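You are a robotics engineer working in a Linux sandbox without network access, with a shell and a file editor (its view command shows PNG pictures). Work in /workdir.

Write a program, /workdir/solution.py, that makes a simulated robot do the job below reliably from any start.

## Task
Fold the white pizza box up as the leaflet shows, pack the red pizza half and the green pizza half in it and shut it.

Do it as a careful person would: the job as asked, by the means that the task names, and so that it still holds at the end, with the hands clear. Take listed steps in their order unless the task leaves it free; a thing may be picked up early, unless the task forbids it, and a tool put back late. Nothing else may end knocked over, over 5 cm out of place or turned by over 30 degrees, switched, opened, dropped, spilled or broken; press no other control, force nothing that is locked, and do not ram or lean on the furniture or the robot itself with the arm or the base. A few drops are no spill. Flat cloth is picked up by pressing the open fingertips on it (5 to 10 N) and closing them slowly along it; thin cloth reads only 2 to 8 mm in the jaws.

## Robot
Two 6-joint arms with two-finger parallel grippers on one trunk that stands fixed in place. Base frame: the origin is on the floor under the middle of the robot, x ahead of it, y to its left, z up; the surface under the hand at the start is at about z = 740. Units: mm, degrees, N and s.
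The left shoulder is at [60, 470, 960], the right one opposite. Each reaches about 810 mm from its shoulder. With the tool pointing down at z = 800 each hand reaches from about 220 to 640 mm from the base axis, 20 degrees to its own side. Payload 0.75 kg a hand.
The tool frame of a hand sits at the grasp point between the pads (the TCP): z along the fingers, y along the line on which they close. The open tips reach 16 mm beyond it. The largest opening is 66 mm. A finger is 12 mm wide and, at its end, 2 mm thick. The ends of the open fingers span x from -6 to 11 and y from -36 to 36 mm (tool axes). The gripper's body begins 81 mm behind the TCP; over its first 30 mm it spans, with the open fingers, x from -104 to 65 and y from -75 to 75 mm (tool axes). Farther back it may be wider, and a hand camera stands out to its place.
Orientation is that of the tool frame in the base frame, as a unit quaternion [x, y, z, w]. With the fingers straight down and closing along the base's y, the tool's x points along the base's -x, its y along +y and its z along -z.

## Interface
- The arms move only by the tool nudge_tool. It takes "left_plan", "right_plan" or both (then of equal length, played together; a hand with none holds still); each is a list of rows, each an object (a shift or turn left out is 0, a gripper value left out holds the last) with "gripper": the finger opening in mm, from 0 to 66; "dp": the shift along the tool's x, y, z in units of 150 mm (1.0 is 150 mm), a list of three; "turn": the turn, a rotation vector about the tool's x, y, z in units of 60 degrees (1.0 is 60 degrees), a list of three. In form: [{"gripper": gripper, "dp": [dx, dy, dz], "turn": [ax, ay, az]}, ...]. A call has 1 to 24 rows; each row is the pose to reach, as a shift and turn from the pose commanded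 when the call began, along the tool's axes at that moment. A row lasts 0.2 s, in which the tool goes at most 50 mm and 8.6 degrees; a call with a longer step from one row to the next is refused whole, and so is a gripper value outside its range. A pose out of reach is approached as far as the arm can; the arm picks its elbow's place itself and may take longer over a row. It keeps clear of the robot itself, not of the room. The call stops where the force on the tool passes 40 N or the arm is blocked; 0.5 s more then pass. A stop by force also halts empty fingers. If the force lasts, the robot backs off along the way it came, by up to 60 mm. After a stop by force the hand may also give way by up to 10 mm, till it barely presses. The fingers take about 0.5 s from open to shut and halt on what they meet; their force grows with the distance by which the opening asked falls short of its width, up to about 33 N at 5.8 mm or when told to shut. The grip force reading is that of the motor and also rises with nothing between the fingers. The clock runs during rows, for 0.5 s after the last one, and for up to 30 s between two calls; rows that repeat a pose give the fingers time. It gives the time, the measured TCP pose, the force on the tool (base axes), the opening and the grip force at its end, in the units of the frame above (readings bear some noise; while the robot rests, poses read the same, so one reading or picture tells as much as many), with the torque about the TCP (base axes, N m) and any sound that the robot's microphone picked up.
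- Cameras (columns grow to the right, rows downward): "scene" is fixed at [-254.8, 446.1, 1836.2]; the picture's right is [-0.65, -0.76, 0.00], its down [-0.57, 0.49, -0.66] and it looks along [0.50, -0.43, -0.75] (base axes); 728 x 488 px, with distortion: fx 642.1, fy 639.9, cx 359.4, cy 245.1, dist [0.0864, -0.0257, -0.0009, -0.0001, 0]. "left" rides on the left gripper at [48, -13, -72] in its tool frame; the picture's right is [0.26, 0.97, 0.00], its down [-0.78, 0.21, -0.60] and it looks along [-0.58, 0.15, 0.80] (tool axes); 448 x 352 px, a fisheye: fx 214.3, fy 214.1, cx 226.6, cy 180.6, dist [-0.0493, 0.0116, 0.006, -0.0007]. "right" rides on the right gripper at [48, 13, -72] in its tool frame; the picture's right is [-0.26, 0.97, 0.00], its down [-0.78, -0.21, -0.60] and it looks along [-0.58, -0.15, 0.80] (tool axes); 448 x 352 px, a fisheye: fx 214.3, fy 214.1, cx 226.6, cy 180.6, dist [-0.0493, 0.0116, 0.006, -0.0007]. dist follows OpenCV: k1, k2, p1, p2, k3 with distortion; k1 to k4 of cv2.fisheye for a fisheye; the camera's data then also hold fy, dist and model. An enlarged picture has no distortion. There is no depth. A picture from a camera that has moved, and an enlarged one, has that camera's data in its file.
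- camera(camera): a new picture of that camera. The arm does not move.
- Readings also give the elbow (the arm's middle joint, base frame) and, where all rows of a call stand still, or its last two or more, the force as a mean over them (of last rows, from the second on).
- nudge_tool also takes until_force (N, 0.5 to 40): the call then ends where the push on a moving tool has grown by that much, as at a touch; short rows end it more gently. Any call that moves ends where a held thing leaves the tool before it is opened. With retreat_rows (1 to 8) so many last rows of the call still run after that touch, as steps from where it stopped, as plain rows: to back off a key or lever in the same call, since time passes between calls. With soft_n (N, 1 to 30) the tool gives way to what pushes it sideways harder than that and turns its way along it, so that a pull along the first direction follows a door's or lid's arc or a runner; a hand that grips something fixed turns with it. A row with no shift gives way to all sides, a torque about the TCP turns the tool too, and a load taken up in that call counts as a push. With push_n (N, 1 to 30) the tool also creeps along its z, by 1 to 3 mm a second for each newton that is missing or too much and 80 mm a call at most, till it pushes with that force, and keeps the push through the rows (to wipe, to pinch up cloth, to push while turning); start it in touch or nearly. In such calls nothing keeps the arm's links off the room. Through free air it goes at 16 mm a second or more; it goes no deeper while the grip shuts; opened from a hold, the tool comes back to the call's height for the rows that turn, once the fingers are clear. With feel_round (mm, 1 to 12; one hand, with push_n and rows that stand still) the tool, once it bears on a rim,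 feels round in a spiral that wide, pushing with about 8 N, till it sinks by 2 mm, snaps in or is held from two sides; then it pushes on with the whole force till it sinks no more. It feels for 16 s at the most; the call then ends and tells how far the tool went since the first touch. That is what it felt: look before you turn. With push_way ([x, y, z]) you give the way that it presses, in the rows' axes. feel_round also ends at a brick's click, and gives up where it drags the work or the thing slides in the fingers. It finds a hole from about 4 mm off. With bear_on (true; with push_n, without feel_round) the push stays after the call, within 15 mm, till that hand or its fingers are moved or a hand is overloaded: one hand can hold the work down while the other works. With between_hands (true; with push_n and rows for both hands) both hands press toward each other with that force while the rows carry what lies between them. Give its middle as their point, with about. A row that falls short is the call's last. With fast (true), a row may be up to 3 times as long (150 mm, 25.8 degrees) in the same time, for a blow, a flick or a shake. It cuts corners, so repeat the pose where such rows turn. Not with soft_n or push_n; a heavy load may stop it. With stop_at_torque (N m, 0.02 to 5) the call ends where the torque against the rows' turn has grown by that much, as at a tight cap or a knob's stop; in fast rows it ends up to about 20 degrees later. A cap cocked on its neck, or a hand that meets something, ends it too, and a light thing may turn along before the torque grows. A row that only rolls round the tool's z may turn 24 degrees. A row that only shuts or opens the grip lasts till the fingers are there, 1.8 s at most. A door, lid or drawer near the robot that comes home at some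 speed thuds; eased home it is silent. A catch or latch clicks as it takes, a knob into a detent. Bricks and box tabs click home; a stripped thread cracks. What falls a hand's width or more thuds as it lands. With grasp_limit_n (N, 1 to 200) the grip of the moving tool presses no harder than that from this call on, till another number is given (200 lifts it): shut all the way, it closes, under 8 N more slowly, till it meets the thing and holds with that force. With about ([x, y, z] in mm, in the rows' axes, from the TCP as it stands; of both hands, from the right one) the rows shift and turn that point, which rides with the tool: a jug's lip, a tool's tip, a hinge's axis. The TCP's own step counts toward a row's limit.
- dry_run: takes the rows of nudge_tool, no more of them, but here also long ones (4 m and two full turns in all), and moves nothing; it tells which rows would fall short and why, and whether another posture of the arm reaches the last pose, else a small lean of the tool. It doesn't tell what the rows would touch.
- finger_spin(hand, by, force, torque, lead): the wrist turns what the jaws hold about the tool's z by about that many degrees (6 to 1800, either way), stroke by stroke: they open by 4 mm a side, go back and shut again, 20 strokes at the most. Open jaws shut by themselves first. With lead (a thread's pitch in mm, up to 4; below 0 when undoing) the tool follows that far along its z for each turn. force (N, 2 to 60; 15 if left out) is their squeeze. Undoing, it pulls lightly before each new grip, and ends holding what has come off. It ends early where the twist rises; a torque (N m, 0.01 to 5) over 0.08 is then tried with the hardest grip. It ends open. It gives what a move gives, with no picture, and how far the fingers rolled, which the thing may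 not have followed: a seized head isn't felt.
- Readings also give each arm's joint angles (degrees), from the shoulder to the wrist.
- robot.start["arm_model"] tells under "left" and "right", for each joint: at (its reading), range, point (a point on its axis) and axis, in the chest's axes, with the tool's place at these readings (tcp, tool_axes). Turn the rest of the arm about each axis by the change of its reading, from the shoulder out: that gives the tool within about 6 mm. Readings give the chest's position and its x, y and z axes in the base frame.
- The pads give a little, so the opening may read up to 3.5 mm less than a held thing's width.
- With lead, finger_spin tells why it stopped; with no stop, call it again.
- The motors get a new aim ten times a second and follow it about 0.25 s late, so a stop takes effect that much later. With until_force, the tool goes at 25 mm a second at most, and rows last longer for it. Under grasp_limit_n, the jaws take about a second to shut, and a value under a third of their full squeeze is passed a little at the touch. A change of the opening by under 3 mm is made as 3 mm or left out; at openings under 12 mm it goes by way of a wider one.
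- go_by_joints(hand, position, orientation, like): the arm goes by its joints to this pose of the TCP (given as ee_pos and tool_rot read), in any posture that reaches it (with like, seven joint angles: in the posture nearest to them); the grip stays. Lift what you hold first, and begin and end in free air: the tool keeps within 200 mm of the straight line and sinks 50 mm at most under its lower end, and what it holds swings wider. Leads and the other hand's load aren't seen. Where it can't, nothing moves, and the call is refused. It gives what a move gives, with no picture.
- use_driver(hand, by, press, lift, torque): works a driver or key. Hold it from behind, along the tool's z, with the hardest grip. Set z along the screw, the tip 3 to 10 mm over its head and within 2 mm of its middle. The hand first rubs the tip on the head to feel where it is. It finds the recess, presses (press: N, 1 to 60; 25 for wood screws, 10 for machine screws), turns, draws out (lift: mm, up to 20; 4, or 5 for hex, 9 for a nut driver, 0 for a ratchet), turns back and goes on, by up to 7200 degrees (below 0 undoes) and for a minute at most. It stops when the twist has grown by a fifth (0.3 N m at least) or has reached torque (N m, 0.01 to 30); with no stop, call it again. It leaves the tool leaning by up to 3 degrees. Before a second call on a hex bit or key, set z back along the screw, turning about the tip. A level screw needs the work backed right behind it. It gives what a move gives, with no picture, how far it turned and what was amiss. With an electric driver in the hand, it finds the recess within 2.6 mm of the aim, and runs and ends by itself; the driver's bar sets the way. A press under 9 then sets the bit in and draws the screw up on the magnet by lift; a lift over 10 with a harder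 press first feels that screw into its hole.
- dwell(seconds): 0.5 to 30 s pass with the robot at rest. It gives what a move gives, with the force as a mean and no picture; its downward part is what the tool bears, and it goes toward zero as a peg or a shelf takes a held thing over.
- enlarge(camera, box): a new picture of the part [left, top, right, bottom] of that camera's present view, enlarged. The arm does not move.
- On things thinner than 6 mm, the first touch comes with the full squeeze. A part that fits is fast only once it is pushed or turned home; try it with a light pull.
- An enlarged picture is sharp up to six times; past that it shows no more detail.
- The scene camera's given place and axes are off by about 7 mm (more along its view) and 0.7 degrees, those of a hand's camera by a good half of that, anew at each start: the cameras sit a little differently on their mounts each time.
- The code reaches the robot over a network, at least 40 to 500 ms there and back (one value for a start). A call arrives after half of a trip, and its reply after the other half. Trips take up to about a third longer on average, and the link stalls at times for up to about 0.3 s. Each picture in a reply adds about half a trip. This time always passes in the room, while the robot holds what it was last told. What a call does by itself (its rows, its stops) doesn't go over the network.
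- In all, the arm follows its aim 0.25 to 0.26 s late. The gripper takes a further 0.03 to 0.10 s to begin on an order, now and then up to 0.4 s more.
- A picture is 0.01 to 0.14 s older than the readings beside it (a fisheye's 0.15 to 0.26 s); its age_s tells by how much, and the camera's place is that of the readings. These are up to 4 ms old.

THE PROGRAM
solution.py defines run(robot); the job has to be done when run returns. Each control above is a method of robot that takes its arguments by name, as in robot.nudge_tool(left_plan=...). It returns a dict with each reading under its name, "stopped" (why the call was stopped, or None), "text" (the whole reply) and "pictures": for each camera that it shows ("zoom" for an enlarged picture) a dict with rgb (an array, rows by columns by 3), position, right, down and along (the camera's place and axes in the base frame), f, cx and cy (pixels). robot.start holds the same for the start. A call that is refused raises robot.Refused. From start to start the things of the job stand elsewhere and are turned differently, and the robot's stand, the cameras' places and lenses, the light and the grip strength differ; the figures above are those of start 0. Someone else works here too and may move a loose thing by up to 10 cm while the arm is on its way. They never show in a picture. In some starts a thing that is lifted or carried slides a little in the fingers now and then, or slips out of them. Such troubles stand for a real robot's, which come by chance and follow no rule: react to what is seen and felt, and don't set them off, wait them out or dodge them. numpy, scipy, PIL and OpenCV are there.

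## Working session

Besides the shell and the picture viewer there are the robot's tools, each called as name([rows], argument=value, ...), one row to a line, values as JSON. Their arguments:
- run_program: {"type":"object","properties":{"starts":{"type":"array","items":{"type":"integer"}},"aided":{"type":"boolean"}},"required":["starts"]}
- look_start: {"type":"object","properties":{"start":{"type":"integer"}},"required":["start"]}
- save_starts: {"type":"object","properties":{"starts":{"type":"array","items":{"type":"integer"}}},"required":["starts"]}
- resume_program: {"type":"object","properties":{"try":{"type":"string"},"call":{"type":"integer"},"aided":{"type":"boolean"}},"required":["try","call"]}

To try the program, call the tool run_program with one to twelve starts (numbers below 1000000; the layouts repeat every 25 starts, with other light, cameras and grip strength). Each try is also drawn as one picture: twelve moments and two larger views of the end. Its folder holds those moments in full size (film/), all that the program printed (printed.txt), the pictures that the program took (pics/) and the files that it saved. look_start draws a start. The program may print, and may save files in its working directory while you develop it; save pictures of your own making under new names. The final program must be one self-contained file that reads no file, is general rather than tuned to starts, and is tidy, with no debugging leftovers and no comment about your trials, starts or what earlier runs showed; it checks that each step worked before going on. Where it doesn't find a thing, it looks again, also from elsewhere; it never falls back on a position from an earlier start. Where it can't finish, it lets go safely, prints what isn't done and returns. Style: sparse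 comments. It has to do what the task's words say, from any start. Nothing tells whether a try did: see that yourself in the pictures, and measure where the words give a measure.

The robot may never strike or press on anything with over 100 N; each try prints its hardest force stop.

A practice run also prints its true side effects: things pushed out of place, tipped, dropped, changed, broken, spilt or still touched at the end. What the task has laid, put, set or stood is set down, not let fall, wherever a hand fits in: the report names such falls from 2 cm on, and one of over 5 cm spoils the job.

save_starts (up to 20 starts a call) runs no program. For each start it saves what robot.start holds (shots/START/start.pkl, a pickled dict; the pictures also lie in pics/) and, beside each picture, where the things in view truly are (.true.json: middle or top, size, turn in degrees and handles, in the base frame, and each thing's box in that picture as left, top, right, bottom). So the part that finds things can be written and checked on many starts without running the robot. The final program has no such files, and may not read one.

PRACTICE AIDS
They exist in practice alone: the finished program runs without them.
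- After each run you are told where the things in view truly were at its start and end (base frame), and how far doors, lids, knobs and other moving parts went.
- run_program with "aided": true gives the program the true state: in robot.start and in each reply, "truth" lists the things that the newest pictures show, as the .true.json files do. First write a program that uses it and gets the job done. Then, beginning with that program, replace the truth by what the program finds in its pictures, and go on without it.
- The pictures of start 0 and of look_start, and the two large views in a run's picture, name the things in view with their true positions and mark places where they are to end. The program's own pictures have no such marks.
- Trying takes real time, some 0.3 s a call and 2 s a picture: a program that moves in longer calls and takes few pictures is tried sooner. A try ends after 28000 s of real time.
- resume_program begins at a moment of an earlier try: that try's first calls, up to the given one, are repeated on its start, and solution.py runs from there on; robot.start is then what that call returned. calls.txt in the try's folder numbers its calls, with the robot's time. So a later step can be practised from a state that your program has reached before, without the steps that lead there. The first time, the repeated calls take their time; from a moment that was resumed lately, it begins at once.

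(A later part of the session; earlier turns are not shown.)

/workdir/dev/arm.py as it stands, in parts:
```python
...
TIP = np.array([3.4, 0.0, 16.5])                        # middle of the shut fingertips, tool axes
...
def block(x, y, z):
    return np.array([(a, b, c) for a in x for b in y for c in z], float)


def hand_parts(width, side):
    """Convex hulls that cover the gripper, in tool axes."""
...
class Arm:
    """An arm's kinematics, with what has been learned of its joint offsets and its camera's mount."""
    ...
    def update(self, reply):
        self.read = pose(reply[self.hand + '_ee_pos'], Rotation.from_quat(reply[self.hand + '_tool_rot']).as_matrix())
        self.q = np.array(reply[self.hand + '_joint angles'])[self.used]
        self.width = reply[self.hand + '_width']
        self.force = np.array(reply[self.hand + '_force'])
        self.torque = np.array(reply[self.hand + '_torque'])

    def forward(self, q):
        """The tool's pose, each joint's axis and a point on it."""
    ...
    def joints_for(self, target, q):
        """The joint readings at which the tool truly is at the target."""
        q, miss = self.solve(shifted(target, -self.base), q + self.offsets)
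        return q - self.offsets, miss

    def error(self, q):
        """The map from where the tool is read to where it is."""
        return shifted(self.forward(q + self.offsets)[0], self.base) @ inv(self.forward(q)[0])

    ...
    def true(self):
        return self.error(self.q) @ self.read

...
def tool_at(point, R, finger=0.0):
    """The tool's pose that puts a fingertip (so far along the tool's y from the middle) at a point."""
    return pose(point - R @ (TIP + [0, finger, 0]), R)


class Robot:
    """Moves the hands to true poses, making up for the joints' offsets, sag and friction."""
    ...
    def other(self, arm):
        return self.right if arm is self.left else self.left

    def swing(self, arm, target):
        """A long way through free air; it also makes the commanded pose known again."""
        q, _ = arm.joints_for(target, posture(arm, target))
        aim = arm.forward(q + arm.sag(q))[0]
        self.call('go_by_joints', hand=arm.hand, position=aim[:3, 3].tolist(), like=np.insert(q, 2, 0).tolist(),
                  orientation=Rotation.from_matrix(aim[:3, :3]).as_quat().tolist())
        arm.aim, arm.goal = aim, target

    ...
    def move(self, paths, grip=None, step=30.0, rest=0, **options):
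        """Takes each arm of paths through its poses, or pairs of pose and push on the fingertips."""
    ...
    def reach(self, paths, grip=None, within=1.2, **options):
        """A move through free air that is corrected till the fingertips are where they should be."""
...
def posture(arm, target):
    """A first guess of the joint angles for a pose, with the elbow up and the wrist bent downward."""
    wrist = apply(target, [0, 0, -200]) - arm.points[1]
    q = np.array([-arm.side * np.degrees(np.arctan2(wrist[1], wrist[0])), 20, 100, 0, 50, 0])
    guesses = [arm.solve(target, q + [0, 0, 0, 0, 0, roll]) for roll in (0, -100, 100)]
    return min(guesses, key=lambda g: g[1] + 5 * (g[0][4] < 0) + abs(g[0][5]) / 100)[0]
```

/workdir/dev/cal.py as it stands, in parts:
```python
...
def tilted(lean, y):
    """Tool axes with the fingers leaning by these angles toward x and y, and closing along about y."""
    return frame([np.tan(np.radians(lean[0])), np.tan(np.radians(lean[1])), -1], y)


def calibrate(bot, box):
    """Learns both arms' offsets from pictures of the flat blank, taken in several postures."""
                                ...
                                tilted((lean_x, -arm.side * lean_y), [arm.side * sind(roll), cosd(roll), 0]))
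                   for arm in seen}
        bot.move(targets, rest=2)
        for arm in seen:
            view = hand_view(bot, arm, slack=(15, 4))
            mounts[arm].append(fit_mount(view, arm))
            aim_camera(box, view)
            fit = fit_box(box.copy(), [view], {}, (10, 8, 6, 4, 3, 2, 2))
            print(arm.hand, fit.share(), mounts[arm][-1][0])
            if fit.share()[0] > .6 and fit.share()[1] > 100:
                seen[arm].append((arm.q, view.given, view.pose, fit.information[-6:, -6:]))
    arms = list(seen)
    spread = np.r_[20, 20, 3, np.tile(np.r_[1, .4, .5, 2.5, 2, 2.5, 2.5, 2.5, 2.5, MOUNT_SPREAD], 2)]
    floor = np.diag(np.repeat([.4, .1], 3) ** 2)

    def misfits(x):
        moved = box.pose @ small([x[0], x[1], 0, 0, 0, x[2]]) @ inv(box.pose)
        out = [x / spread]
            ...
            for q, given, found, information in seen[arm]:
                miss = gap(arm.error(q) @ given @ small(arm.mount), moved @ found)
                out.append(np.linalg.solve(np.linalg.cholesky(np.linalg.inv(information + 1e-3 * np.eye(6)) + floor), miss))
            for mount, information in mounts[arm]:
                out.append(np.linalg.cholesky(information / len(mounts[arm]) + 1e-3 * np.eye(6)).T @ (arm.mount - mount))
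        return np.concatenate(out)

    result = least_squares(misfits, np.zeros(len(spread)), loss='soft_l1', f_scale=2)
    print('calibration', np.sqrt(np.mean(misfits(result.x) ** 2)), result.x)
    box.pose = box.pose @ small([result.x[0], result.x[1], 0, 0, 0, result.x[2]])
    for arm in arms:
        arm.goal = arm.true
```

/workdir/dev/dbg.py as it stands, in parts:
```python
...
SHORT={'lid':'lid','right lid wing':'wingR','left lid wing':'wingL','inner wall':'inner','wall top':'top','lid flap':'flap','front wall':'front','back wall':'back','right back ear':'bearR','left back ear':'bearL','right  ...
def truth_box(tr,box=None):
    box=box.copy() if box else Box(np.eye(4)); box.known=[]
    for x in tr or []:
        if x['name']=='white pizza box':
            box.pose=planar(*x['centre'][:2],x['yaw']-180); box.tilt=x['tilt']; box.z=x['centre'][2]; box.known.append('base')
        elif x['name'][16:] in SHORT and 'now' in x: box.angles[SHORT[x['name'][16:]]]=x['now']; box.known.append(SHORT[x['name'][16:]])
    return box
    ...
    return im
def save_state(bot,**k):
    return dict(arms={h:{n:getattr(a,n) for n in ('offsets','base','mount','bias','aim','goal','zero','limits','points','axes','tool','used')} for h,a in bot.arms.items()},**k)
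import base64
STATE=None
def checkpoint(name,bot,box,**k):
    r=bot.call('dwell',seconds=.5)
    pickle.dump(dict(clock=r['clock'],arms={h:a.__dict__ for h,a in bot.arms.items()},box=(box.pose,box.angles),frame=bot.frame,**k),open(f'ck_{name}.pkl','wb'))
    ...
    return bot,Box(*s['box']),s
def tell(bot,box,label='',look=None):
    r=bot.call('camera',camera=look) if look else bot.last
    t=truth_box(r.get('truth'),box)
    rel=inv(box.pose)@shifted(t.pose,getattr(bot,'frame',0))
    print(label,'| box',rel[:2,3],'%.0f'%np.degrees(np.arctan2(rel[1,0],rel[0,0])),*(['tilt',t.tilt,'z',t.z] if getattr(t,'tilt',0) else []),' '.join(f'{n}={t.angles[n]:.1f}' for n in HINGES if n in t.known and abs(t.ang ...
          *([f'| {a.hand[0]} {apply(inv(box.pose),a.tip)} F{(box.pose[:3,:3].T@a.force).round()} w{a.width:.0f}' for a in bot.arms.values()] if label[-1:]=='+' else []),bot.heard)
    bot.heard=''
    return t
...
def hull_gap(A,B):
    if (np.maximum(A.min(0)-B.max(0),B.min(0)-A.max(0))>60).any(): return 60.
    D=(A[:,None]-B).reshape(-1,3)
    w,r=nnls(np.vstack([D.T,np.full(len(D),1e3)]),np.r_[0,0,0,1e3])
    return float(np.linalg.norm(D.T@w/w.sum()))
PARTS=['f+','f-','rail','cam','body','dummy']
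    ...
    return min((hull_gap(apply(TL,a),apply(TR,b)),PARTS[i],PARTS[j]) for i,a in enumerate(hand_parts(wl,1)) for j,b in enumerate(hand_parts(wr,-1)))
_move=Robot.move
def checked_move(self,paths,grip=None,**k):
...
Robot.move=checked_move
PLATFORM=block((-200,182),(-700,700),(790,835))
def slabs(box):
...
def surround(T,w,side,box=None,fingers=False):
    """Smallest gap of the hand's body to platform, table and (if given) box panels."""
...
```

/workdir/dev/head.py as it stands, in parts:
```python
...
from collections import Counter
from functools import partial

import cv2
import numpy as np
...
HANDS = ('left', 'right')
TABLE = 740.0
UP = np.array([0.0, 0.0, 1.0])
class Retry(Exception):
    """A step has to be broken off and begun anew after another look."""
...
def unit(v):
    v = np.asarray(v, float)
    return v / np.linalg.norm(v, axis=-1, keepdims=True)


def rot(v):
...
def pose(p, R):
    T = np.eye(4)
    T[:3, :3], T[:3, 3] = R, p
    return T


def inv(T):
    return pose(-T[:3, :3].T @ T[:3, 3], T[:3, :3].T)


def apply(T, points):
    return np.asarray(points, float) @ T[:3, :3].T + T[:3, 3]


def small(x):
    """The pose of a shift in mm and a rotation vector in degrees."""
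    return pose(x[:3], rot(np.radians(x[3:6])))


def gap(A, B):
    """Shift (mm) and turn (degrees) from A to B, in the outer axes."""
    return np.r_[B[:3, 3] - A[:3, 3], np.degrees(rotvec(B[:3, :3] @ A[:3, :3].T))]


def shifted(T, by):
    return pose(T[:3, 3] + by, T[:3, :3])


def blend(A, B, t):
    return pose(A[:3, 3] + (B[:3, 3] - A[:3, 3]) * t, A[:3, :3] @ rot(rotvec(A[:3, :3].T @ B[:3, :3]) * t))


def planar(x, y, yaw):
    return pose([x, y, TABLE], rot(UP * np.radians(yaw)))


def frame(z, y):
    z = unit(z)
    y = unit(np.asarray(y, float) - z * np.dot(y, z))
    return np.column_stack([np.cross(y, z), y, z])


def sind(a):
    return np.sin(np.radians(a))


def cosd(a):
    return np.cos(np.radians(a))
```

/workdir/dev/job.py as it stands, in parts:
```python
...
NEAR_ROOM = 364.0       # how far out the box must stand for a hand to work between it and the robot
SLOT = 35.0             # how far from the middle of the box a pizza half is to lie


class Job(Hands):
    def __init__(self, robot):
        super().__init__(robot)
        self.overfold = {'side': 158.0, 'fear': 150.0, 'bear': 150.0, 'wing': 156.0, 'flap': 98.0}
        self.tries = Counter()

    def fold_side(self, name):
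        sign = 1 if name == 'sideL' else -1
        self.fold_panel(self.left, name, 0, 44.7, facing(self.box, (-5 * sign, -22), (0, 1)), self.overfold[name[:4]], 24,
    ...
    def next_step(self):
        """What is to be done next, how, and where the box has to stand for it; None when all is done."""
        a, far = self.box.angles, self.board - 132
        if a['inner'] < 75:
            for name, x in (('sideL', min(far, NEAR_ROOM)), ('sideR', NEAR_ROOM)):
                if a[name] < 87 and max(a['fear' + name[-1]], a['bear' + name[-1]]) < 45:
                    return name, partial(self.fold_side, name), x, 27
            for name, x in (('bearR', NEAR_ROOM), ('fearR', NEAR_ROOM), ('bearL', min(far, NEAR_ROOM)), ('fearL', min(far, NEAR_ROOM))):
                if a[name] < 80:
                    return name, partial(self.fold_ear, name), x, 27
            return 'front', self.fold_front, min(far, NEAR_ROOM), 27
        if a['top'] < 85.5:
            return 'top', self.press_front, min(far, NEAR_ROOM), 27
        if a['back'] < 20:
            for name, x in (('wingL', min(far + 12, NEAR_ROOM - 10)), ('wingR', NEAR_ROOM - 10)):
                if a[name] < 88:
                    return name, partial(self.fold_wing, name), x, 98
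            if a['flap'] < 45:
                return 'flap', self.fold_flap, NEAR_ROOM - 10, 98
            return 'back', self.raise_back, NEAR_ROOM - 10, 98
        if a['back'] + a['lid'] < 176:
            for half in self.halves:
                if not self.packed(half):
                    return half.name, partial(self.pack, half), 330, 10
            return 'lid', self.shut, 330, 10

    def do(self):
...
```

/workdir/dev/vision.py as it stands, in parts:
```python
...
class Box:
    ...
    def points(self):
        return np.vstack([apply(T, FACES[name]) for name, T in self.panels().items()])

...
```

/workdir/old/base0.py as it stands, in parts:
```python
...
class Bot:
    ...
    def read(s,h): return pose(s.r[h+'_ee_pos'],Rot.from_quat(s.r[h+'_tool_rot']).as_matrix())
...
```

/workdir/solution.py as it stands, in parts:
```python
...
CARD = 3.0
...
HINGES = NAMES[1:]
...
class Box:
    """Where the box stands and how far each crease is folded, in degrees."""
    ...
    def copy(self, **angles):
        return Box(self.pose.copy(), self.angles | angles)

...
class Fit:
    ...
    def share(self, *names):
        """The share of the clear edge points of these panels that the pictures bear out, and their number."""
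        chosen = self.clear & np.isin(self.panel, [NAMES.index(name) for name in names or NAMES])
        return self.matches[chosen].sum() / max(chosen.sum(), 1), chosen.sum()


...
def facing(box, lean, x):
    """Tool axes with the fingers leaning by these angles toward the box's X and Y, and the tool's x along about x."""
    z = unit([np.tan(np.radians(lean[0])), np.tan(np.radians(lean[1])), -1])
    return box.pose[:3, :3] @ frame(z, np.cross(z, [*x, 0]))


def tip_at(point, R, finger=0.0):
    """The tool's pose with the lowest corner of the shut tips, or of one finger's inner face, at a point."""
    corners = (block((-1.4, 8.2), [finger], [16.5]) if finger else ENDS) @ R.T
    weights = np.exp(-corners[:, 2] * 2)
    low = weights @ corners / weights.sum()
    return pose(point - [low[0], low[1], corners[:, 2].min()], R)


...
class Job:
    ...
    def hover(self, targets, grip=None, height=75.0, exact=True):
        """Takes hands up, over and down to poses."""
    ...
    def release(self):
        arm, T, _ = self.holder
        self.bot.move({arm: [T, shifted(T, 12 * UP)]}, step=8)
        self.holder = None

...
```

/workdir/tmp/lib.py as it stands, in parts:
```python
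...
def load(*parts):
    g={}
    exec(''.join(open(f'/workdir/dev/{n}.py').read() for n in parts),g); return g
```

```bash
cd /workdir && cat > dev/pack.py <<'E'


# ---------------------------------------------------------------- packing
CARRY = 57.0                                                        # a carried half's height over the table
STAND = np.array([(182, y, 835) for y in range(-400, 401, 10)])     # the front edge of the robot's stand


def clearance(arm, T, points):
    """How near the hand's body comes to any of the points."""
    local = apply(inv(T), points)
    return min(np.linalg.norm(np.maximum(0, np.maximum(part.min(0) - local, local - part.max(0))), axis=1).min()
               for part in hand_parts(0, arm.side)[2:])


class Packing(Hands):
    def ways(self, half, placed):
        """Ways for a half to a place in the box, as its poses, by way of various points beside the box."""
        start, end = (pose([*T[:2, 3], TABLE + CARRY], T[:3, :3]) for T in (half.pose, placed))
        start[2, 3] = max(start[2, 3], half.pose[2, 3] + 10)
        vias = [blend(start, end, .5)] + [pose(self.at(x, y, CARRY), blend(start, end, turned)[:3, :3])
                                          for x in (100, 150) for y in (-15, 15, 45) for turned in (.3, .6, .9)]
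        return [[half.pose, start] + [blend(A, B, t) for A, B in ((start, via), (via, end)) for t in (.25, .5, .75, 1)] + [placed]
                for via in vias]

    def plan(self, half, x):
        """The hand, its grip on the half and the half's way, with the hand as upright as its reach allows."""
        card = self.box.points()[::3]
        obstacles = np.vstack([card, STAND] + [other.outline() for other in self.halves if other is not half])
        tall = card[card[:, 2] > TABLE + CARRY - 4]
        options = []
        for lean, arm, turn in product(range(0, 49, 3), (self.left, self.right), (0, 180)):
            R = facing(self.box, (6 if x > 25 else -6, -arm.side * lean), (0, arm.side))
            depth = -((block((-1.4, 8.2), (-33, 33), [16.5]) - TIP) @ R.T)[:, 2].min()
            placed = self.box.pose @ small([x, -2, CARD, 0, 0, turn])
            grip = inv(placed) @ tool_at(self.at(x, -2 - arm.side * lean / 9, CARD + 1.5 + depth), R)
            if not (arm.spans(half.pose @ grip) and arm.spans(placed @ grip)):
                continue
            for way in self.ways(half, placed):
                if all(arm.spans(T @ grip) for T in way):
                    room = min([clearance(arm, T @ grip, obstacles) for T in way[:-1]]
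                               + [np.linalg.norm(tall[:, :2] - T[:2, 3], axis=1).min(initial=99) - 50 for T in way[2:-1]])
                    length = sum(np.linalg.norm(gap(A, B)) for A, B in zip(way, way[1:]))
                    options.append((lean + 4 * max(0, 14 - room) + length / 30, arm, grip, way))
            if options and min(option[0] for option in options) < lean + 15:
                break
        for _, arm, grip, way in sorted(options, key=lambda option: option[0]):
            if arm.follows([T @ grip for T in way]):
                return arm, grip, way
        raise Retry('no hand reaches it')

    def pack(self, half, x):
        arm, grip, way = self.plan(half, x)
        self.hover({self.bot.other(arm): self.lookout(330, -60 * arm.side * -1, 220)[self.bot.other(arm)]})
        self.hover({arm: half.pose @ grip}, {arm: 66})
        self.bot.reach({arm: shifted(half.pose @ grip, 45 * UP)}, rest=1)
        self.confirm_half(half, arm)
        self.bot.reach({arm: shifted(half.pose @ grip, 20 * UP)})
        self.bot.reach({arm: half.pose @ grip}, step=8)
        self.bot.move({arm: arm.goal}, {arm: 0}, rest=6, grasp_limit_n=GRIP)
        try:
            if not 42 < arm.width < 54:
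                raise Retry('the fingers did not close on it')
            self.bot.carrying = True
            self.bot.move({arm: [T @ grip for T in way[1:-1]]}, step=20)
            self.bot.reach({arm: shifted(way[-1] @ grip, 18 * UP)}, step=12)
            self.bot.move({arm: [way[-1] @ grip, (way[-1] @ grip, -2 * UP)]}, step=4, rest=1)
        finally:
            self.bot.carrying = False
            self.bot.move({arm: arm.goal}, {arm: min(66, max(arm.width, 48) + 7)}, rest=3, grasp_limit_n=200)
        self.bot.move({arm: shifted(arm.goal, 25 * UP)}, step=6)

    def shift_aside(self, half):
        """Pushes a half toward the far side wall, to make room for the fingers that bring the other."""
        arm, (x, y, _) = self.left, apply(inv(self.box.pose), half.pose[:3, 3])
        R = facing(self.box, (15, -12), (0, 1))
        start, end = (tip_at(self.at(to, y, CARD + 5), R) for to in (x - 36, SLOT - 27.5))
        self.hover({arm: start}, {arm: 0})
        self.bot.reach({arm: shifted(start, 45 * UP)}, rest=1)
        self.confirm(arm)
        self.bot.reach({arm: start})
        self.bot.reach({arm: end}, step=3)
        self.bot.move({arm: shifted(end, -5 * self.box.pose[:3, 0])})
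E
python3 - <<'E'
s=open('dev/head.py').read().replace("from functools import partial\n","from functools import partial\nfrom itertools import product\n")
open('dev/head.py','w').write(s)
s=open('dev/arm.py').read()
s=s.replace('''    def error(self, q):''','''    def spans(self, target):
        """Whether the wrist stays far enough inside the arm's length."""
        return np.linalg.norm(apply(target, [0, 0, -200]) - self.points[1]) < 596

    def follows(self, poses):
        q = posture(self, poses[0])
        for target in poses:
            q, miss = self.joints_for(target, q)
            if miss > 1 or q[4] < 12:
                return False
        return True

    def error(self, q):''')
open('dev/arm.py','w').write(s)
s=open('dev/job.py').read()
s=s.replace("class Job(Hands):","class Job(Packing):")
s=s.replace("SLOT = 35.0             # how far from the middle of the box a pizza half is to lie\n","")
s=s.replace('''            for half in self.halves:
                if not self.packed(half):
                    return half.name, partial(self.pack, half), 330, 10
''','''            red, green = self.halves
            if not self.packed(red):
                return 'red', partial(self.pack, red, 16), 330, 10
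            if not self.packed(green):
                if apply(inv(self.box.pose), red.pose[:3, 3])[0] < SLOT - 4:
                    return 'aside', partial(self.shift_aside, red), 330, 10
                return 'green', partial(self.pack, green, -28), 330, 10
''')
open('dev/job.py','w').write(s)
s=open('dev/pack.py').read()
s=s.replace("STAND =","SLOT = 35.0                                                         # how far from the box's middle the first half lies\nGRIP = 30\nSTAND =",1)
s=s.replace("self.lookout(330, -60 * arm.side * -1, 220)","self.lookout(330, -130 * arm.side, 200)")
s=s.replace('''class Packing(Hands):
''','''class Packing(Hands):
    def packed(self, half):
        """Whether a half lies flat on the base, clear of where the wings and the flap will go."""
        x, y, z = apply(inv(self.box.pose), half.outline()).T
        return abs(x).max() < 66 and y.max() < 57 and y.min() > -67 and z.max() < CARD + 21

''')
open('dev/pack.py','w').write(s)
E
cat > dev/pizza.py <<'E'


class Half:
    """A pizza half. Its frame lies under the middle of it, with x toward the round side."""

    def __init__(self, name, place):
        self.name, self.pose = name, place

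    def outline(self):
        angles = np.linspace(-90, 90, 19)
        return apply(self.pose, np.c_[49.5 * cosd(angles) - 25, 49.5 * sind(angles), np.full(19, 16)])
E
cat > dev/eyes.py <<'E'


class Eyes:
    """Keeps track of where the box and the pizza halves are."""

    def __init__(self, robot):
        self.bot = Robot(robot)
        self.left, self.right = self.bot.left, self.bot.right

    def at(self, *point):
        return apply(self.box.pose, point)

    def lookout(self, x, y, height):
        return {arm: tool_at([x, y + 125 * arm.side, TABLE + height], tilted((5, -14 * arm.side), (0, 1, 0)))
                for arm in (self.left, self.right)}

    def overview(self):
        x, y, _ = self.at(-15, -45, 0)
        targets = self.lookout(np.clip(x, 280, 400), np.clip(y, -120, 120), 195)
        self.hover(targets, dict.fromkeys(targets, 66))
        return [hand_view(self.bot, arm) for arm in targets]
E
cat > dev/lab.py <<'E'


FAKE=False; USE_TRUTH=True; TRACE=(); STOP=None
def snap(job,view): 
    return dict(data={k:v for k,v in view.data.items()},pose=view.pose,hidden=view.hidden,slack=view.slack)
def merge_truth(job,reply):
    for x in reply.get('truth') or []: job.truth[x['name']]=x
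def true_state(job):
    t=truth_box(list(job.truth.values()),job.tbox)
    if 'base' not in t.known:
        for n,p in (('back',(0,-69,1.5)),('front',(0,69,1.5))):
            x=[v for k,v in job.truth.items() if SHORT.get(k[16:])==n]
    job.tbox=t
    box=Box(shifted(t.pose,job.bot.frame),t.angles)
    halves={}
    for n in ('red','green'):
        x=job.truth.get(n+' pizza half') 
        if x: job.thalves[n]=pose(np.array(x['centre'])-8*UP+job.bot.frame,rot(UP*np.radians(x['yaw']))); job.ttilt[n]=x['tilt']
    job.truth={}
    return box
_hand_view=hand_view
JOB=[]
def hand_view(bot,arm,*a,**k):
    v=_hand_view(bot,arm,*a,**k)
    if JOB: merge_truth(JOB[0],bot.last); JOB[0].shots.append(snap(JOB[0],v))
    return v
def record(job,kind,before):
    box=true_state(job); job.count+=1
    pickle.dump(dict(kind=kind,views=job.shots,before=before,truth=(box.pose,box.angles),halves=dict(job.thalves),clock=job.bot.clock),open('d_%03d.pkl'%job.count,'wb'))
    job.shots=[]
    return box
def state(job):
    return dict(box=(job.box.pose.copy(),dict(job.box.angles)),halves=[(h.name,h.pose) for h in getattr(job,'halves',[])],board=getattr(job,'board',None))
def save(job,name):
    pickle.dump(dict(clock=job.bot.clock,calls=job.bot.calls,arms={h:a.__dict__ for h,a in job.bot.arms.items()},frame=job.bot.frame,thalves=job.thalves,tbox=(job.tbox.pose,job.tbox.angles),count=job.count,**state(job)),open(f'ck_{name}.pkl','wb'))
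_call=Robot.call
def call(self,name,**k):
    self.calls=getattr(self,'calls',0)+1
    r=_call(self,name,**k); self.clock=r.get('clock',getattr(self,'clock',0))
    if r.get('stopped'): print('   stopped:',r['stopped'][:80])
    if r.get('heard'): print('   heard:',r['heard'])
    if JOB and JOB[0].now in TRACE and name=='nudge_tool': tell(self,JOB[0].box,'   +')
    return r
Robot.call=call
_step=Job.step
def step(job,name,action):
    job.now=name
    _step(job,name,action)
    if name==STOP: raise SystemExit
Job.step=step
def show(box,prev):
    return '%.0f %.0f %.0f '%(*box.pose[:2,3],np.degrees(np.arctan2(box.pose[1,0],box.pose[0,0])))+' '.join(f'{n}={v:.0f}' for n,v in box.angles.items() if abs(v-prev[n])>1.5)
def truth_look(job,name=''):
    before=state(job); job.shots=[]
    job.overview()
    job.box=record(job,name,before)
    job.halves=[Half(n,job.thalves[n]) for n in ('red','green')]
    print(job.count,name,'|',show(job.box,before['box'][1]),*([gap(job.box.pose,h.pose)[[0,1,2,5]] for h in job.halves] if name in('red','green','aside','lid') else []))
    save(job,job.count)
def truth_confirm(job,*arms):
    job.shots=[]; before=state(job)
    for a in arms[-2:]:
        if isinstance(a,Arm): hand_view(job.bot,a)
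    record(job,'confirm '+job.now,before)
def begin(robot):
    job=Job.__new__(Job); job.truth={}; job.shots=[]; job.thalves={}; job.ttilt={}; job.count=0; job.now=''
    if STATE:
        s=pickle.loads(base64.b64decode(STATE)); start=robot.start
        class Bot(Robot):
            def __init__(self,robot):
                self.robot,self.heard,self.carrying,self.arms=robot,'',False,{}
                for h in HANDS:
                    a=self.arms[h]=Arm.__new__(Arm); a.__dict__=s['arms'][h]
                self.left,self.right=self.arms.values(); self.frame,self.calls,self.clock=s['frame'],s['calls'],s['clock']
        old=globals()['Robot']; globals()['Robot']=Bot; job.__init__(robot); globals()['Robot']=old
        job.box,job.tbox,job.thalves,job.count,job.board=Box(*s['box']),Box(*s['tbox']),s['thalves'],s['count'],s['board']
        job.halves=[Half(*h) for h in s['halves']]; JOB[:]=[job]
        return job
    job.__init__(robot); bot=job.bot; JOB[:]=[job]; bot.frame=np.zeros(3); merge_truth(job,robot.start); job.tbox=Box(np.eye(4))
    job.box=Box(np.eye(4))
    for a,T in job.lookout(350,-20,330).items(): bot.swing(a,T)
    for a in bot.arms.values(): hand_view(bot,a,slack=(15,4))
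    job.box=record(job,'survey',state(job)); start=job.box.pose.copy()
    calibrate(bot,job.box)
    record(job,'cal',state(job))
    bot.frame=job.box.pose[:3,3]-start[:3,3]
    r,g=(job.thalves[n][:3,3] for n in ('red','green')); d=unit(r-g)
    job.board=(r[0]+g[0])/2-58*abs(d[1])-90*abs(d[0])+bot.frame[0]
    job.look('start')
    return job
def run(robot):
    if USE_TRUTH: Job.look,Job.confirm,Job.confirm_half=truth_look,truth_confirm,truth_confirm
    job=begin(robot)
    try: job.do()
    except SystemExit: pass
    except Failed as e: print('FAILED',e)
    print('!',show(job.box,dict.fromkeys(HINGES,0)))
E
python3 - <<'E'
s=open('/workdir/dev/dbg.py').read()
a=s.index('def save_state'); b=s.index('import base64'); s=s[:a]+s[b:]
a=s.index('def checkpoint'); b=s.index('def tell'); s=s[:a]+s[b:]
a=s.index('_move=Robot.move'); b=s.index('PLATFORM='); s=s[:a]+s[b:]
open('/workdir/dev/dbg.py','w').write(s)
s=open('/workdir/dev/cal.py').read()
s=s.replace("            print(arm.hand, fit.share(), mounts[arm][-1][0])\n","").replace("    print('calibration', np.sqrt(np.mean(misfits(result.x) ** 2)), result.x)\n","    print('calibration %.2f' % np.sqrt(np.mean(misfits(result.x) ** 2)), [len(v) for v in seen.values()])\n")
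open('/workdir/dev/cal.py','w').write(s)
E
cat > mk <<'E'
#!/usr/bin/env python3
"""mk [@run/ck] [final] [NAME=value ...]: builds solution.py (with the dev harness unless 'final')"""
import sys,base64,py_compile,glob,pickle
args=sys.argv[1:]; ck=[a[1:] for a in args if a[0]=='@']
parts='head model arm vision find pizza cal eyes hands pack job'.split()+([] if 'final' in args else ['dbg','lab'])
text=''.join(open(f'/workdir/dev/{n}.py').read() for n in parts)+''.join('\n'+a for a in args if '=' in a)
if ck:
    run,name=ck[0].split('/')
    f=glob.glob(f'/workdir/runs/{run}*/ck_{name}.pkl')[0]; raw=open(f,'rb').read()
    text+=f"\nSTATE='{base64.b64encode(raw).decode()}'\n"
    s=pickle.loads(raw); d=f.rsplit('/',1)[0]
    calls=[l.split() for l in open(d+'/calls.txt')]
    print(d.split('/')[-1],'call',s['calls'],'clock',s['clock'],[c for c in calls if c and c[0]==str(s['calls'])])
open('/workdir/solution.py','w').write(text); py_compile.compile('/workdir/solution.py')
E
cat > fake.py <<'E'
"""Kinematic dry run: fake.py LAYOUT...  (reach and clearances, with ideal outcomes of each step)"""
import sys,types,traceback,pickle,glob,json
g={}; exec(compile(open('/workdir/solution.py').read(),'solution.py','exec'),g); globals().update(g)
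def where():
    return '<'.join(f'{f.name}:{f.lineno}' for f in traceback.extract_stack()[::-1] if f.filename=='solution.py' and f.name not in('reach','work','move','play','step','do'))[:60]
def fplay(self,rows,grip,options):
    worst=(99,); notes=set(); job=JOB[0]
    for a,w in grip.items(): a.width=49 if 'grasp_limit_n' in options and w==0 else w
    n=max(map(len,rows.values()))
    for k in range(n):
        for a in rows:
            T,push=rows[a][k]; q,miss=a.joints_for(T,a.q); a.q=q; a.read=a.aim=a.forward(q)[0]; a.goal,a.push=T,push
            if miss>3 and not any('MISS' in s for s in notes): notes.add(f'{a.hand} MISS q={q.round()}')
            if abs(q[4])<14: notes.add(f'{a.hand} q5 small')
            if q[2]<27: notes.add(f'{a.hand} stretched')
            if abs(q[5])>165 or abs(q[3])>165: notes.add(f'{a.hand} roll limit')
            if q[4]>120: notes.add(f'{a.hand} pitch limit')
            if k%3==0 or k==n-1:
                worst=min(worst,surround(T,a.width,a.side,job.box if job.now not in('lid','back','place') else None))
                for i,h in enumerate(hand_parts(a.width,a.side)):
                    for name,o in OBST.items():
                        if not(name in('red','green','board') and job.now in('red','green','aside') and i<2): worst=min(worst,(hull_gap(apply(T,h),o)+(5 if i<2 else 0),PARTS[i],name))
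        if k%3==0 or k==n-1:
            hl,hr=self.left.parts(),self.right.parts()
            worst=min(worst,min((hull_gap(x,y),(PARTS+['up','fore'])[i],(PARTS+['up','fore'])[j]) for i,x in enumerate(hl) for j,y in enumerate(hr)))
    if worst[0]<8: notes.add('gap %.0f %s-%s'%worst)
    if notes: print('  **',where(),*notes)
Robot.play=fplay
def fswing(self,arm,T):
    arm.q,miss=arm.joints_for(T,posture(arm,T)); arm.goal=T; arm.read=arm.aim=arm.forward(arm.q)[0]
    if miss>3: print('  ** swing miss',where())
Robot.swing=fswing
Robot.call=lambda self,name,**k:dict(text='',stopped=None,clock=0)
Job.confirm=Job.confirm_half=lambda *a:None
_scoop=Job.scoop
def scoop(*a):
    _scoop(*a); return True
Job.scoop=scoop
g['hand_view']=lambda *a,**k:None
def step(job,name,action):
    job.now=name
    if VERBOSE: print(name)
    try: action()
    except Retry as e: print('  retry',name,e)
    if job.holder: job.release()
    a=job.box.angles
    if name=='place': job.box.pose=action.args[0]
    elif name[:4]=='side': a.update({name:92,'fear'+name[-1]:-35,'bear'+name[-1]:-35})
    elif name=='front': a.update(front=90,top=80,inner=90)
    elif name=='flap': a[name]=55
    elif name=='back': a.update(back=44,lid=3)
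    elif name=='lid': a.update(back=88,lid=93,flap=85)
    elif name in('red','green'): action.args[0].pose=job.box.pose@small([action.args[1],-2,3,0,0,0]); OBST.pop(name)
    elif name=='aside': action.args[0].pose=job.box.pose@small([35,-2,3,0,0,0])
    else: a[name]=92
    job.overview()
Job.step=step
_plan=Job.plan
def plan(job,half,x):
    import time; t=time.time()
    arm,grip,way=_plan(job,half,x); print('   plan',half.name,arm.hand,'lean %.0f'%np.degrees(np.arccos(-grip[2,2])),'via',gap(job.box.pose,way[5])[[0,1,5]],'%.1fs'%(time.time()-t))
    return arm,grip,way
Job.plan=plan
VERBOSE='-v' in sys.argv; PACK='pack' in sys.argv
for i in [a for a in sys.argv[1:] if a.isdigit()]:
    print('layout',i)
    s=pickle.load(open(f'/workdir/shots/{i}/start.pkl','rb')); T={}
    for f in glob.glob(f'/workdir/shots/{i}/pics/*.true.json'):
        d=json.load(open(f))
        for x in (d if isinstance(d,list) else d.get('things',d)): T[x['name']]=x
    job=Job(types.SimpleNamespace(start=s)); JOB[:]=[job]; job.now=''
    job.box=truth_box(T.values())
    job.halves=[Half(n,pose(np.array(T[n+' pizza half']['centre'])-8*UP,rot(UP*np.radians(T[n+' pizza half']['yaw'])))) for n in('red','green')]
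    r,gr=(h.pose[:3,3] for h in job.halves); d=unit(r-gr); job.board=(r[0]+gr[0])/2-58*abs(d[1])-90*abs(d[0])
    OBST={h.name:np.vstack([h.outline(),h.outline()-16*UP]) for h in job.halves}
    OBST['board']=apply(pose((r+gr)/2,job.halves[0].pose[:3,:3]),block((-90,90),(-58,58),(-8,0)))
    for a,P in job.lookout(350,-20,330).items(): job.bot.swing(a,P)
    if PACK:
        job.box=Box(planar(330,10,0),dict.fromkeys(HINGES,91)|dict(back=44,lid=3,flap=55))
    job.overview()
    try: job.do()
    except Failed as e: print('FAILED',e)
E
./mk && time python3 fake.py 9 -v
```

```text
layout 9
place
sideL
  ** turn_up:904<fold_panel:922<fold_side:1055 gap 4 rail-cam
  ** turn_up:912<fold_panel:922<fold_side:1055 gap 4 rail-cam
  ** hover:831<overview:769 gap 3 rail-cam
  ** hover:832<overview:769 gap 7 f--f+
sideR
  ** pin:843<fold_panel:917<fold_side:1055 gap 7 rail-platform
  ** scoop:867<<genexpr>:919<fold_panel:919<fold_side:1055 gap 7 rail-platform
  ** scoop:868<<genexpr>:919<fold_panel:919<fold_side:1055 gap 6 rail-platform
  ** scoop:883<<genexpr>:919<fold_panel:919<fold_side:1055 gap 7 rail-platform
  ** turn_up:897<fold_panel:922<fold_side:1055 gap 6 rail-platform
  ** turn_up:899<fold_panel:922<fold_side:1055 gap 5 rail-platform
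bearR
  ** fold_ear:1070 gap 8 rail-platform
  ** fold_ear:1072 gap 8 rail-platform
fearR
  ** fold_ear:1070 gap 6 rail-platform
  ** fold_ear:1072 gap 6 rail-platform
bearL
fearL
  ** fold_ear:1073 left q5 small
front
  ** fold_front:1100 gap 7 rail-cam
  ** fold_front:1100 gap 5 rail-cam
  ** fold_front:1105 gap 5 rail-cam
  ** fold_front:1105 gap 5 rail-cam
  ** fold_front:1109 gap 6 rail-cam
top
place
wingL
wingR
  ** scoop:883<<genexpr>:919<fold_panel:919<fold_wing:1124 gap 5 rail-platform
  ** turn_up:899<fold_panel:922<fold_wing:1124 gap 8 rail-platform
flap
back
place
red
   plan red left lean 19 via [130.   29.5  46. ] 0.1s
  ** hover:832<pack:1012 left MISS q=[40. 66.  4. -7. 92. 41.] left stretched
  ** pack:1013 left stretched
aside
green
   plan green right lean 33 via [109.  -15.5 -44. ] 0.1s
  ** hover:832<pack:1012 right stretched
  ** pack:1013 right stretched
lid
real	0m7.865s
user	0m7.836s
sys	0m0.132s
```

```bash
cd /workdir && wc -l dev/*.py && cat mk
```

```text
  229 dev/arm.py
   55 dev/cal.py
   50 dev/dbg.py
   21 dev/eyes.py
   42 dev/find.py
  181 dev/hands.py
   94 dev/head.py
  196 dev/job.py
   97 dev/lab.py
   83 dev/model.py
   89 dev/pack.py
   11 dev/pizza.py
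   13 dev/plot.py
  235 dev/vision.py
  388 dev/work.py
 1784 total
#!/usr/bin/env python3
"""mk [@run/ck] [final] [NAME=value ...]: builds solution.py (with the dev harness unless 'final')"""
import sys,base64,py_compile,glob,pickle
args=sys.argv[1:]; ck=[a[1:] for a in args if a[0]=='@']
parts='head model arm vision find pizza cal eyes hands pack job'.split()+([] if 'final' in args else ['dbg','lab'])
text=''.join(open(f'/workdir/dev/{n}.py').read() for n in parts)+''.join('\n'+a for a in args if '=' in a)
if ck:
    run,name=ck[0].split('/')
    f=glob.glob(f'/workdir/runs/{run}*/ck_{name}.pkl')[0]; raw=open(f,'rb').read()
    text+=f"\nSTATE='{base64.b64encode(raw).decode()}'\n"
    s=pickle.loads(raw); d=f.rsplit('/',1)[0]
    calls=[l.split() for l in open(d+'/calls.txt')]
    print(d.split('/')[-1],'call',s['calls'],'clock',s['clock'],[c for c in calls if c and c[0]==str(s['calls'])])
open('/workdir/solution.py','w').write(text); py_compile.compile('/workdir/solution.py')
```

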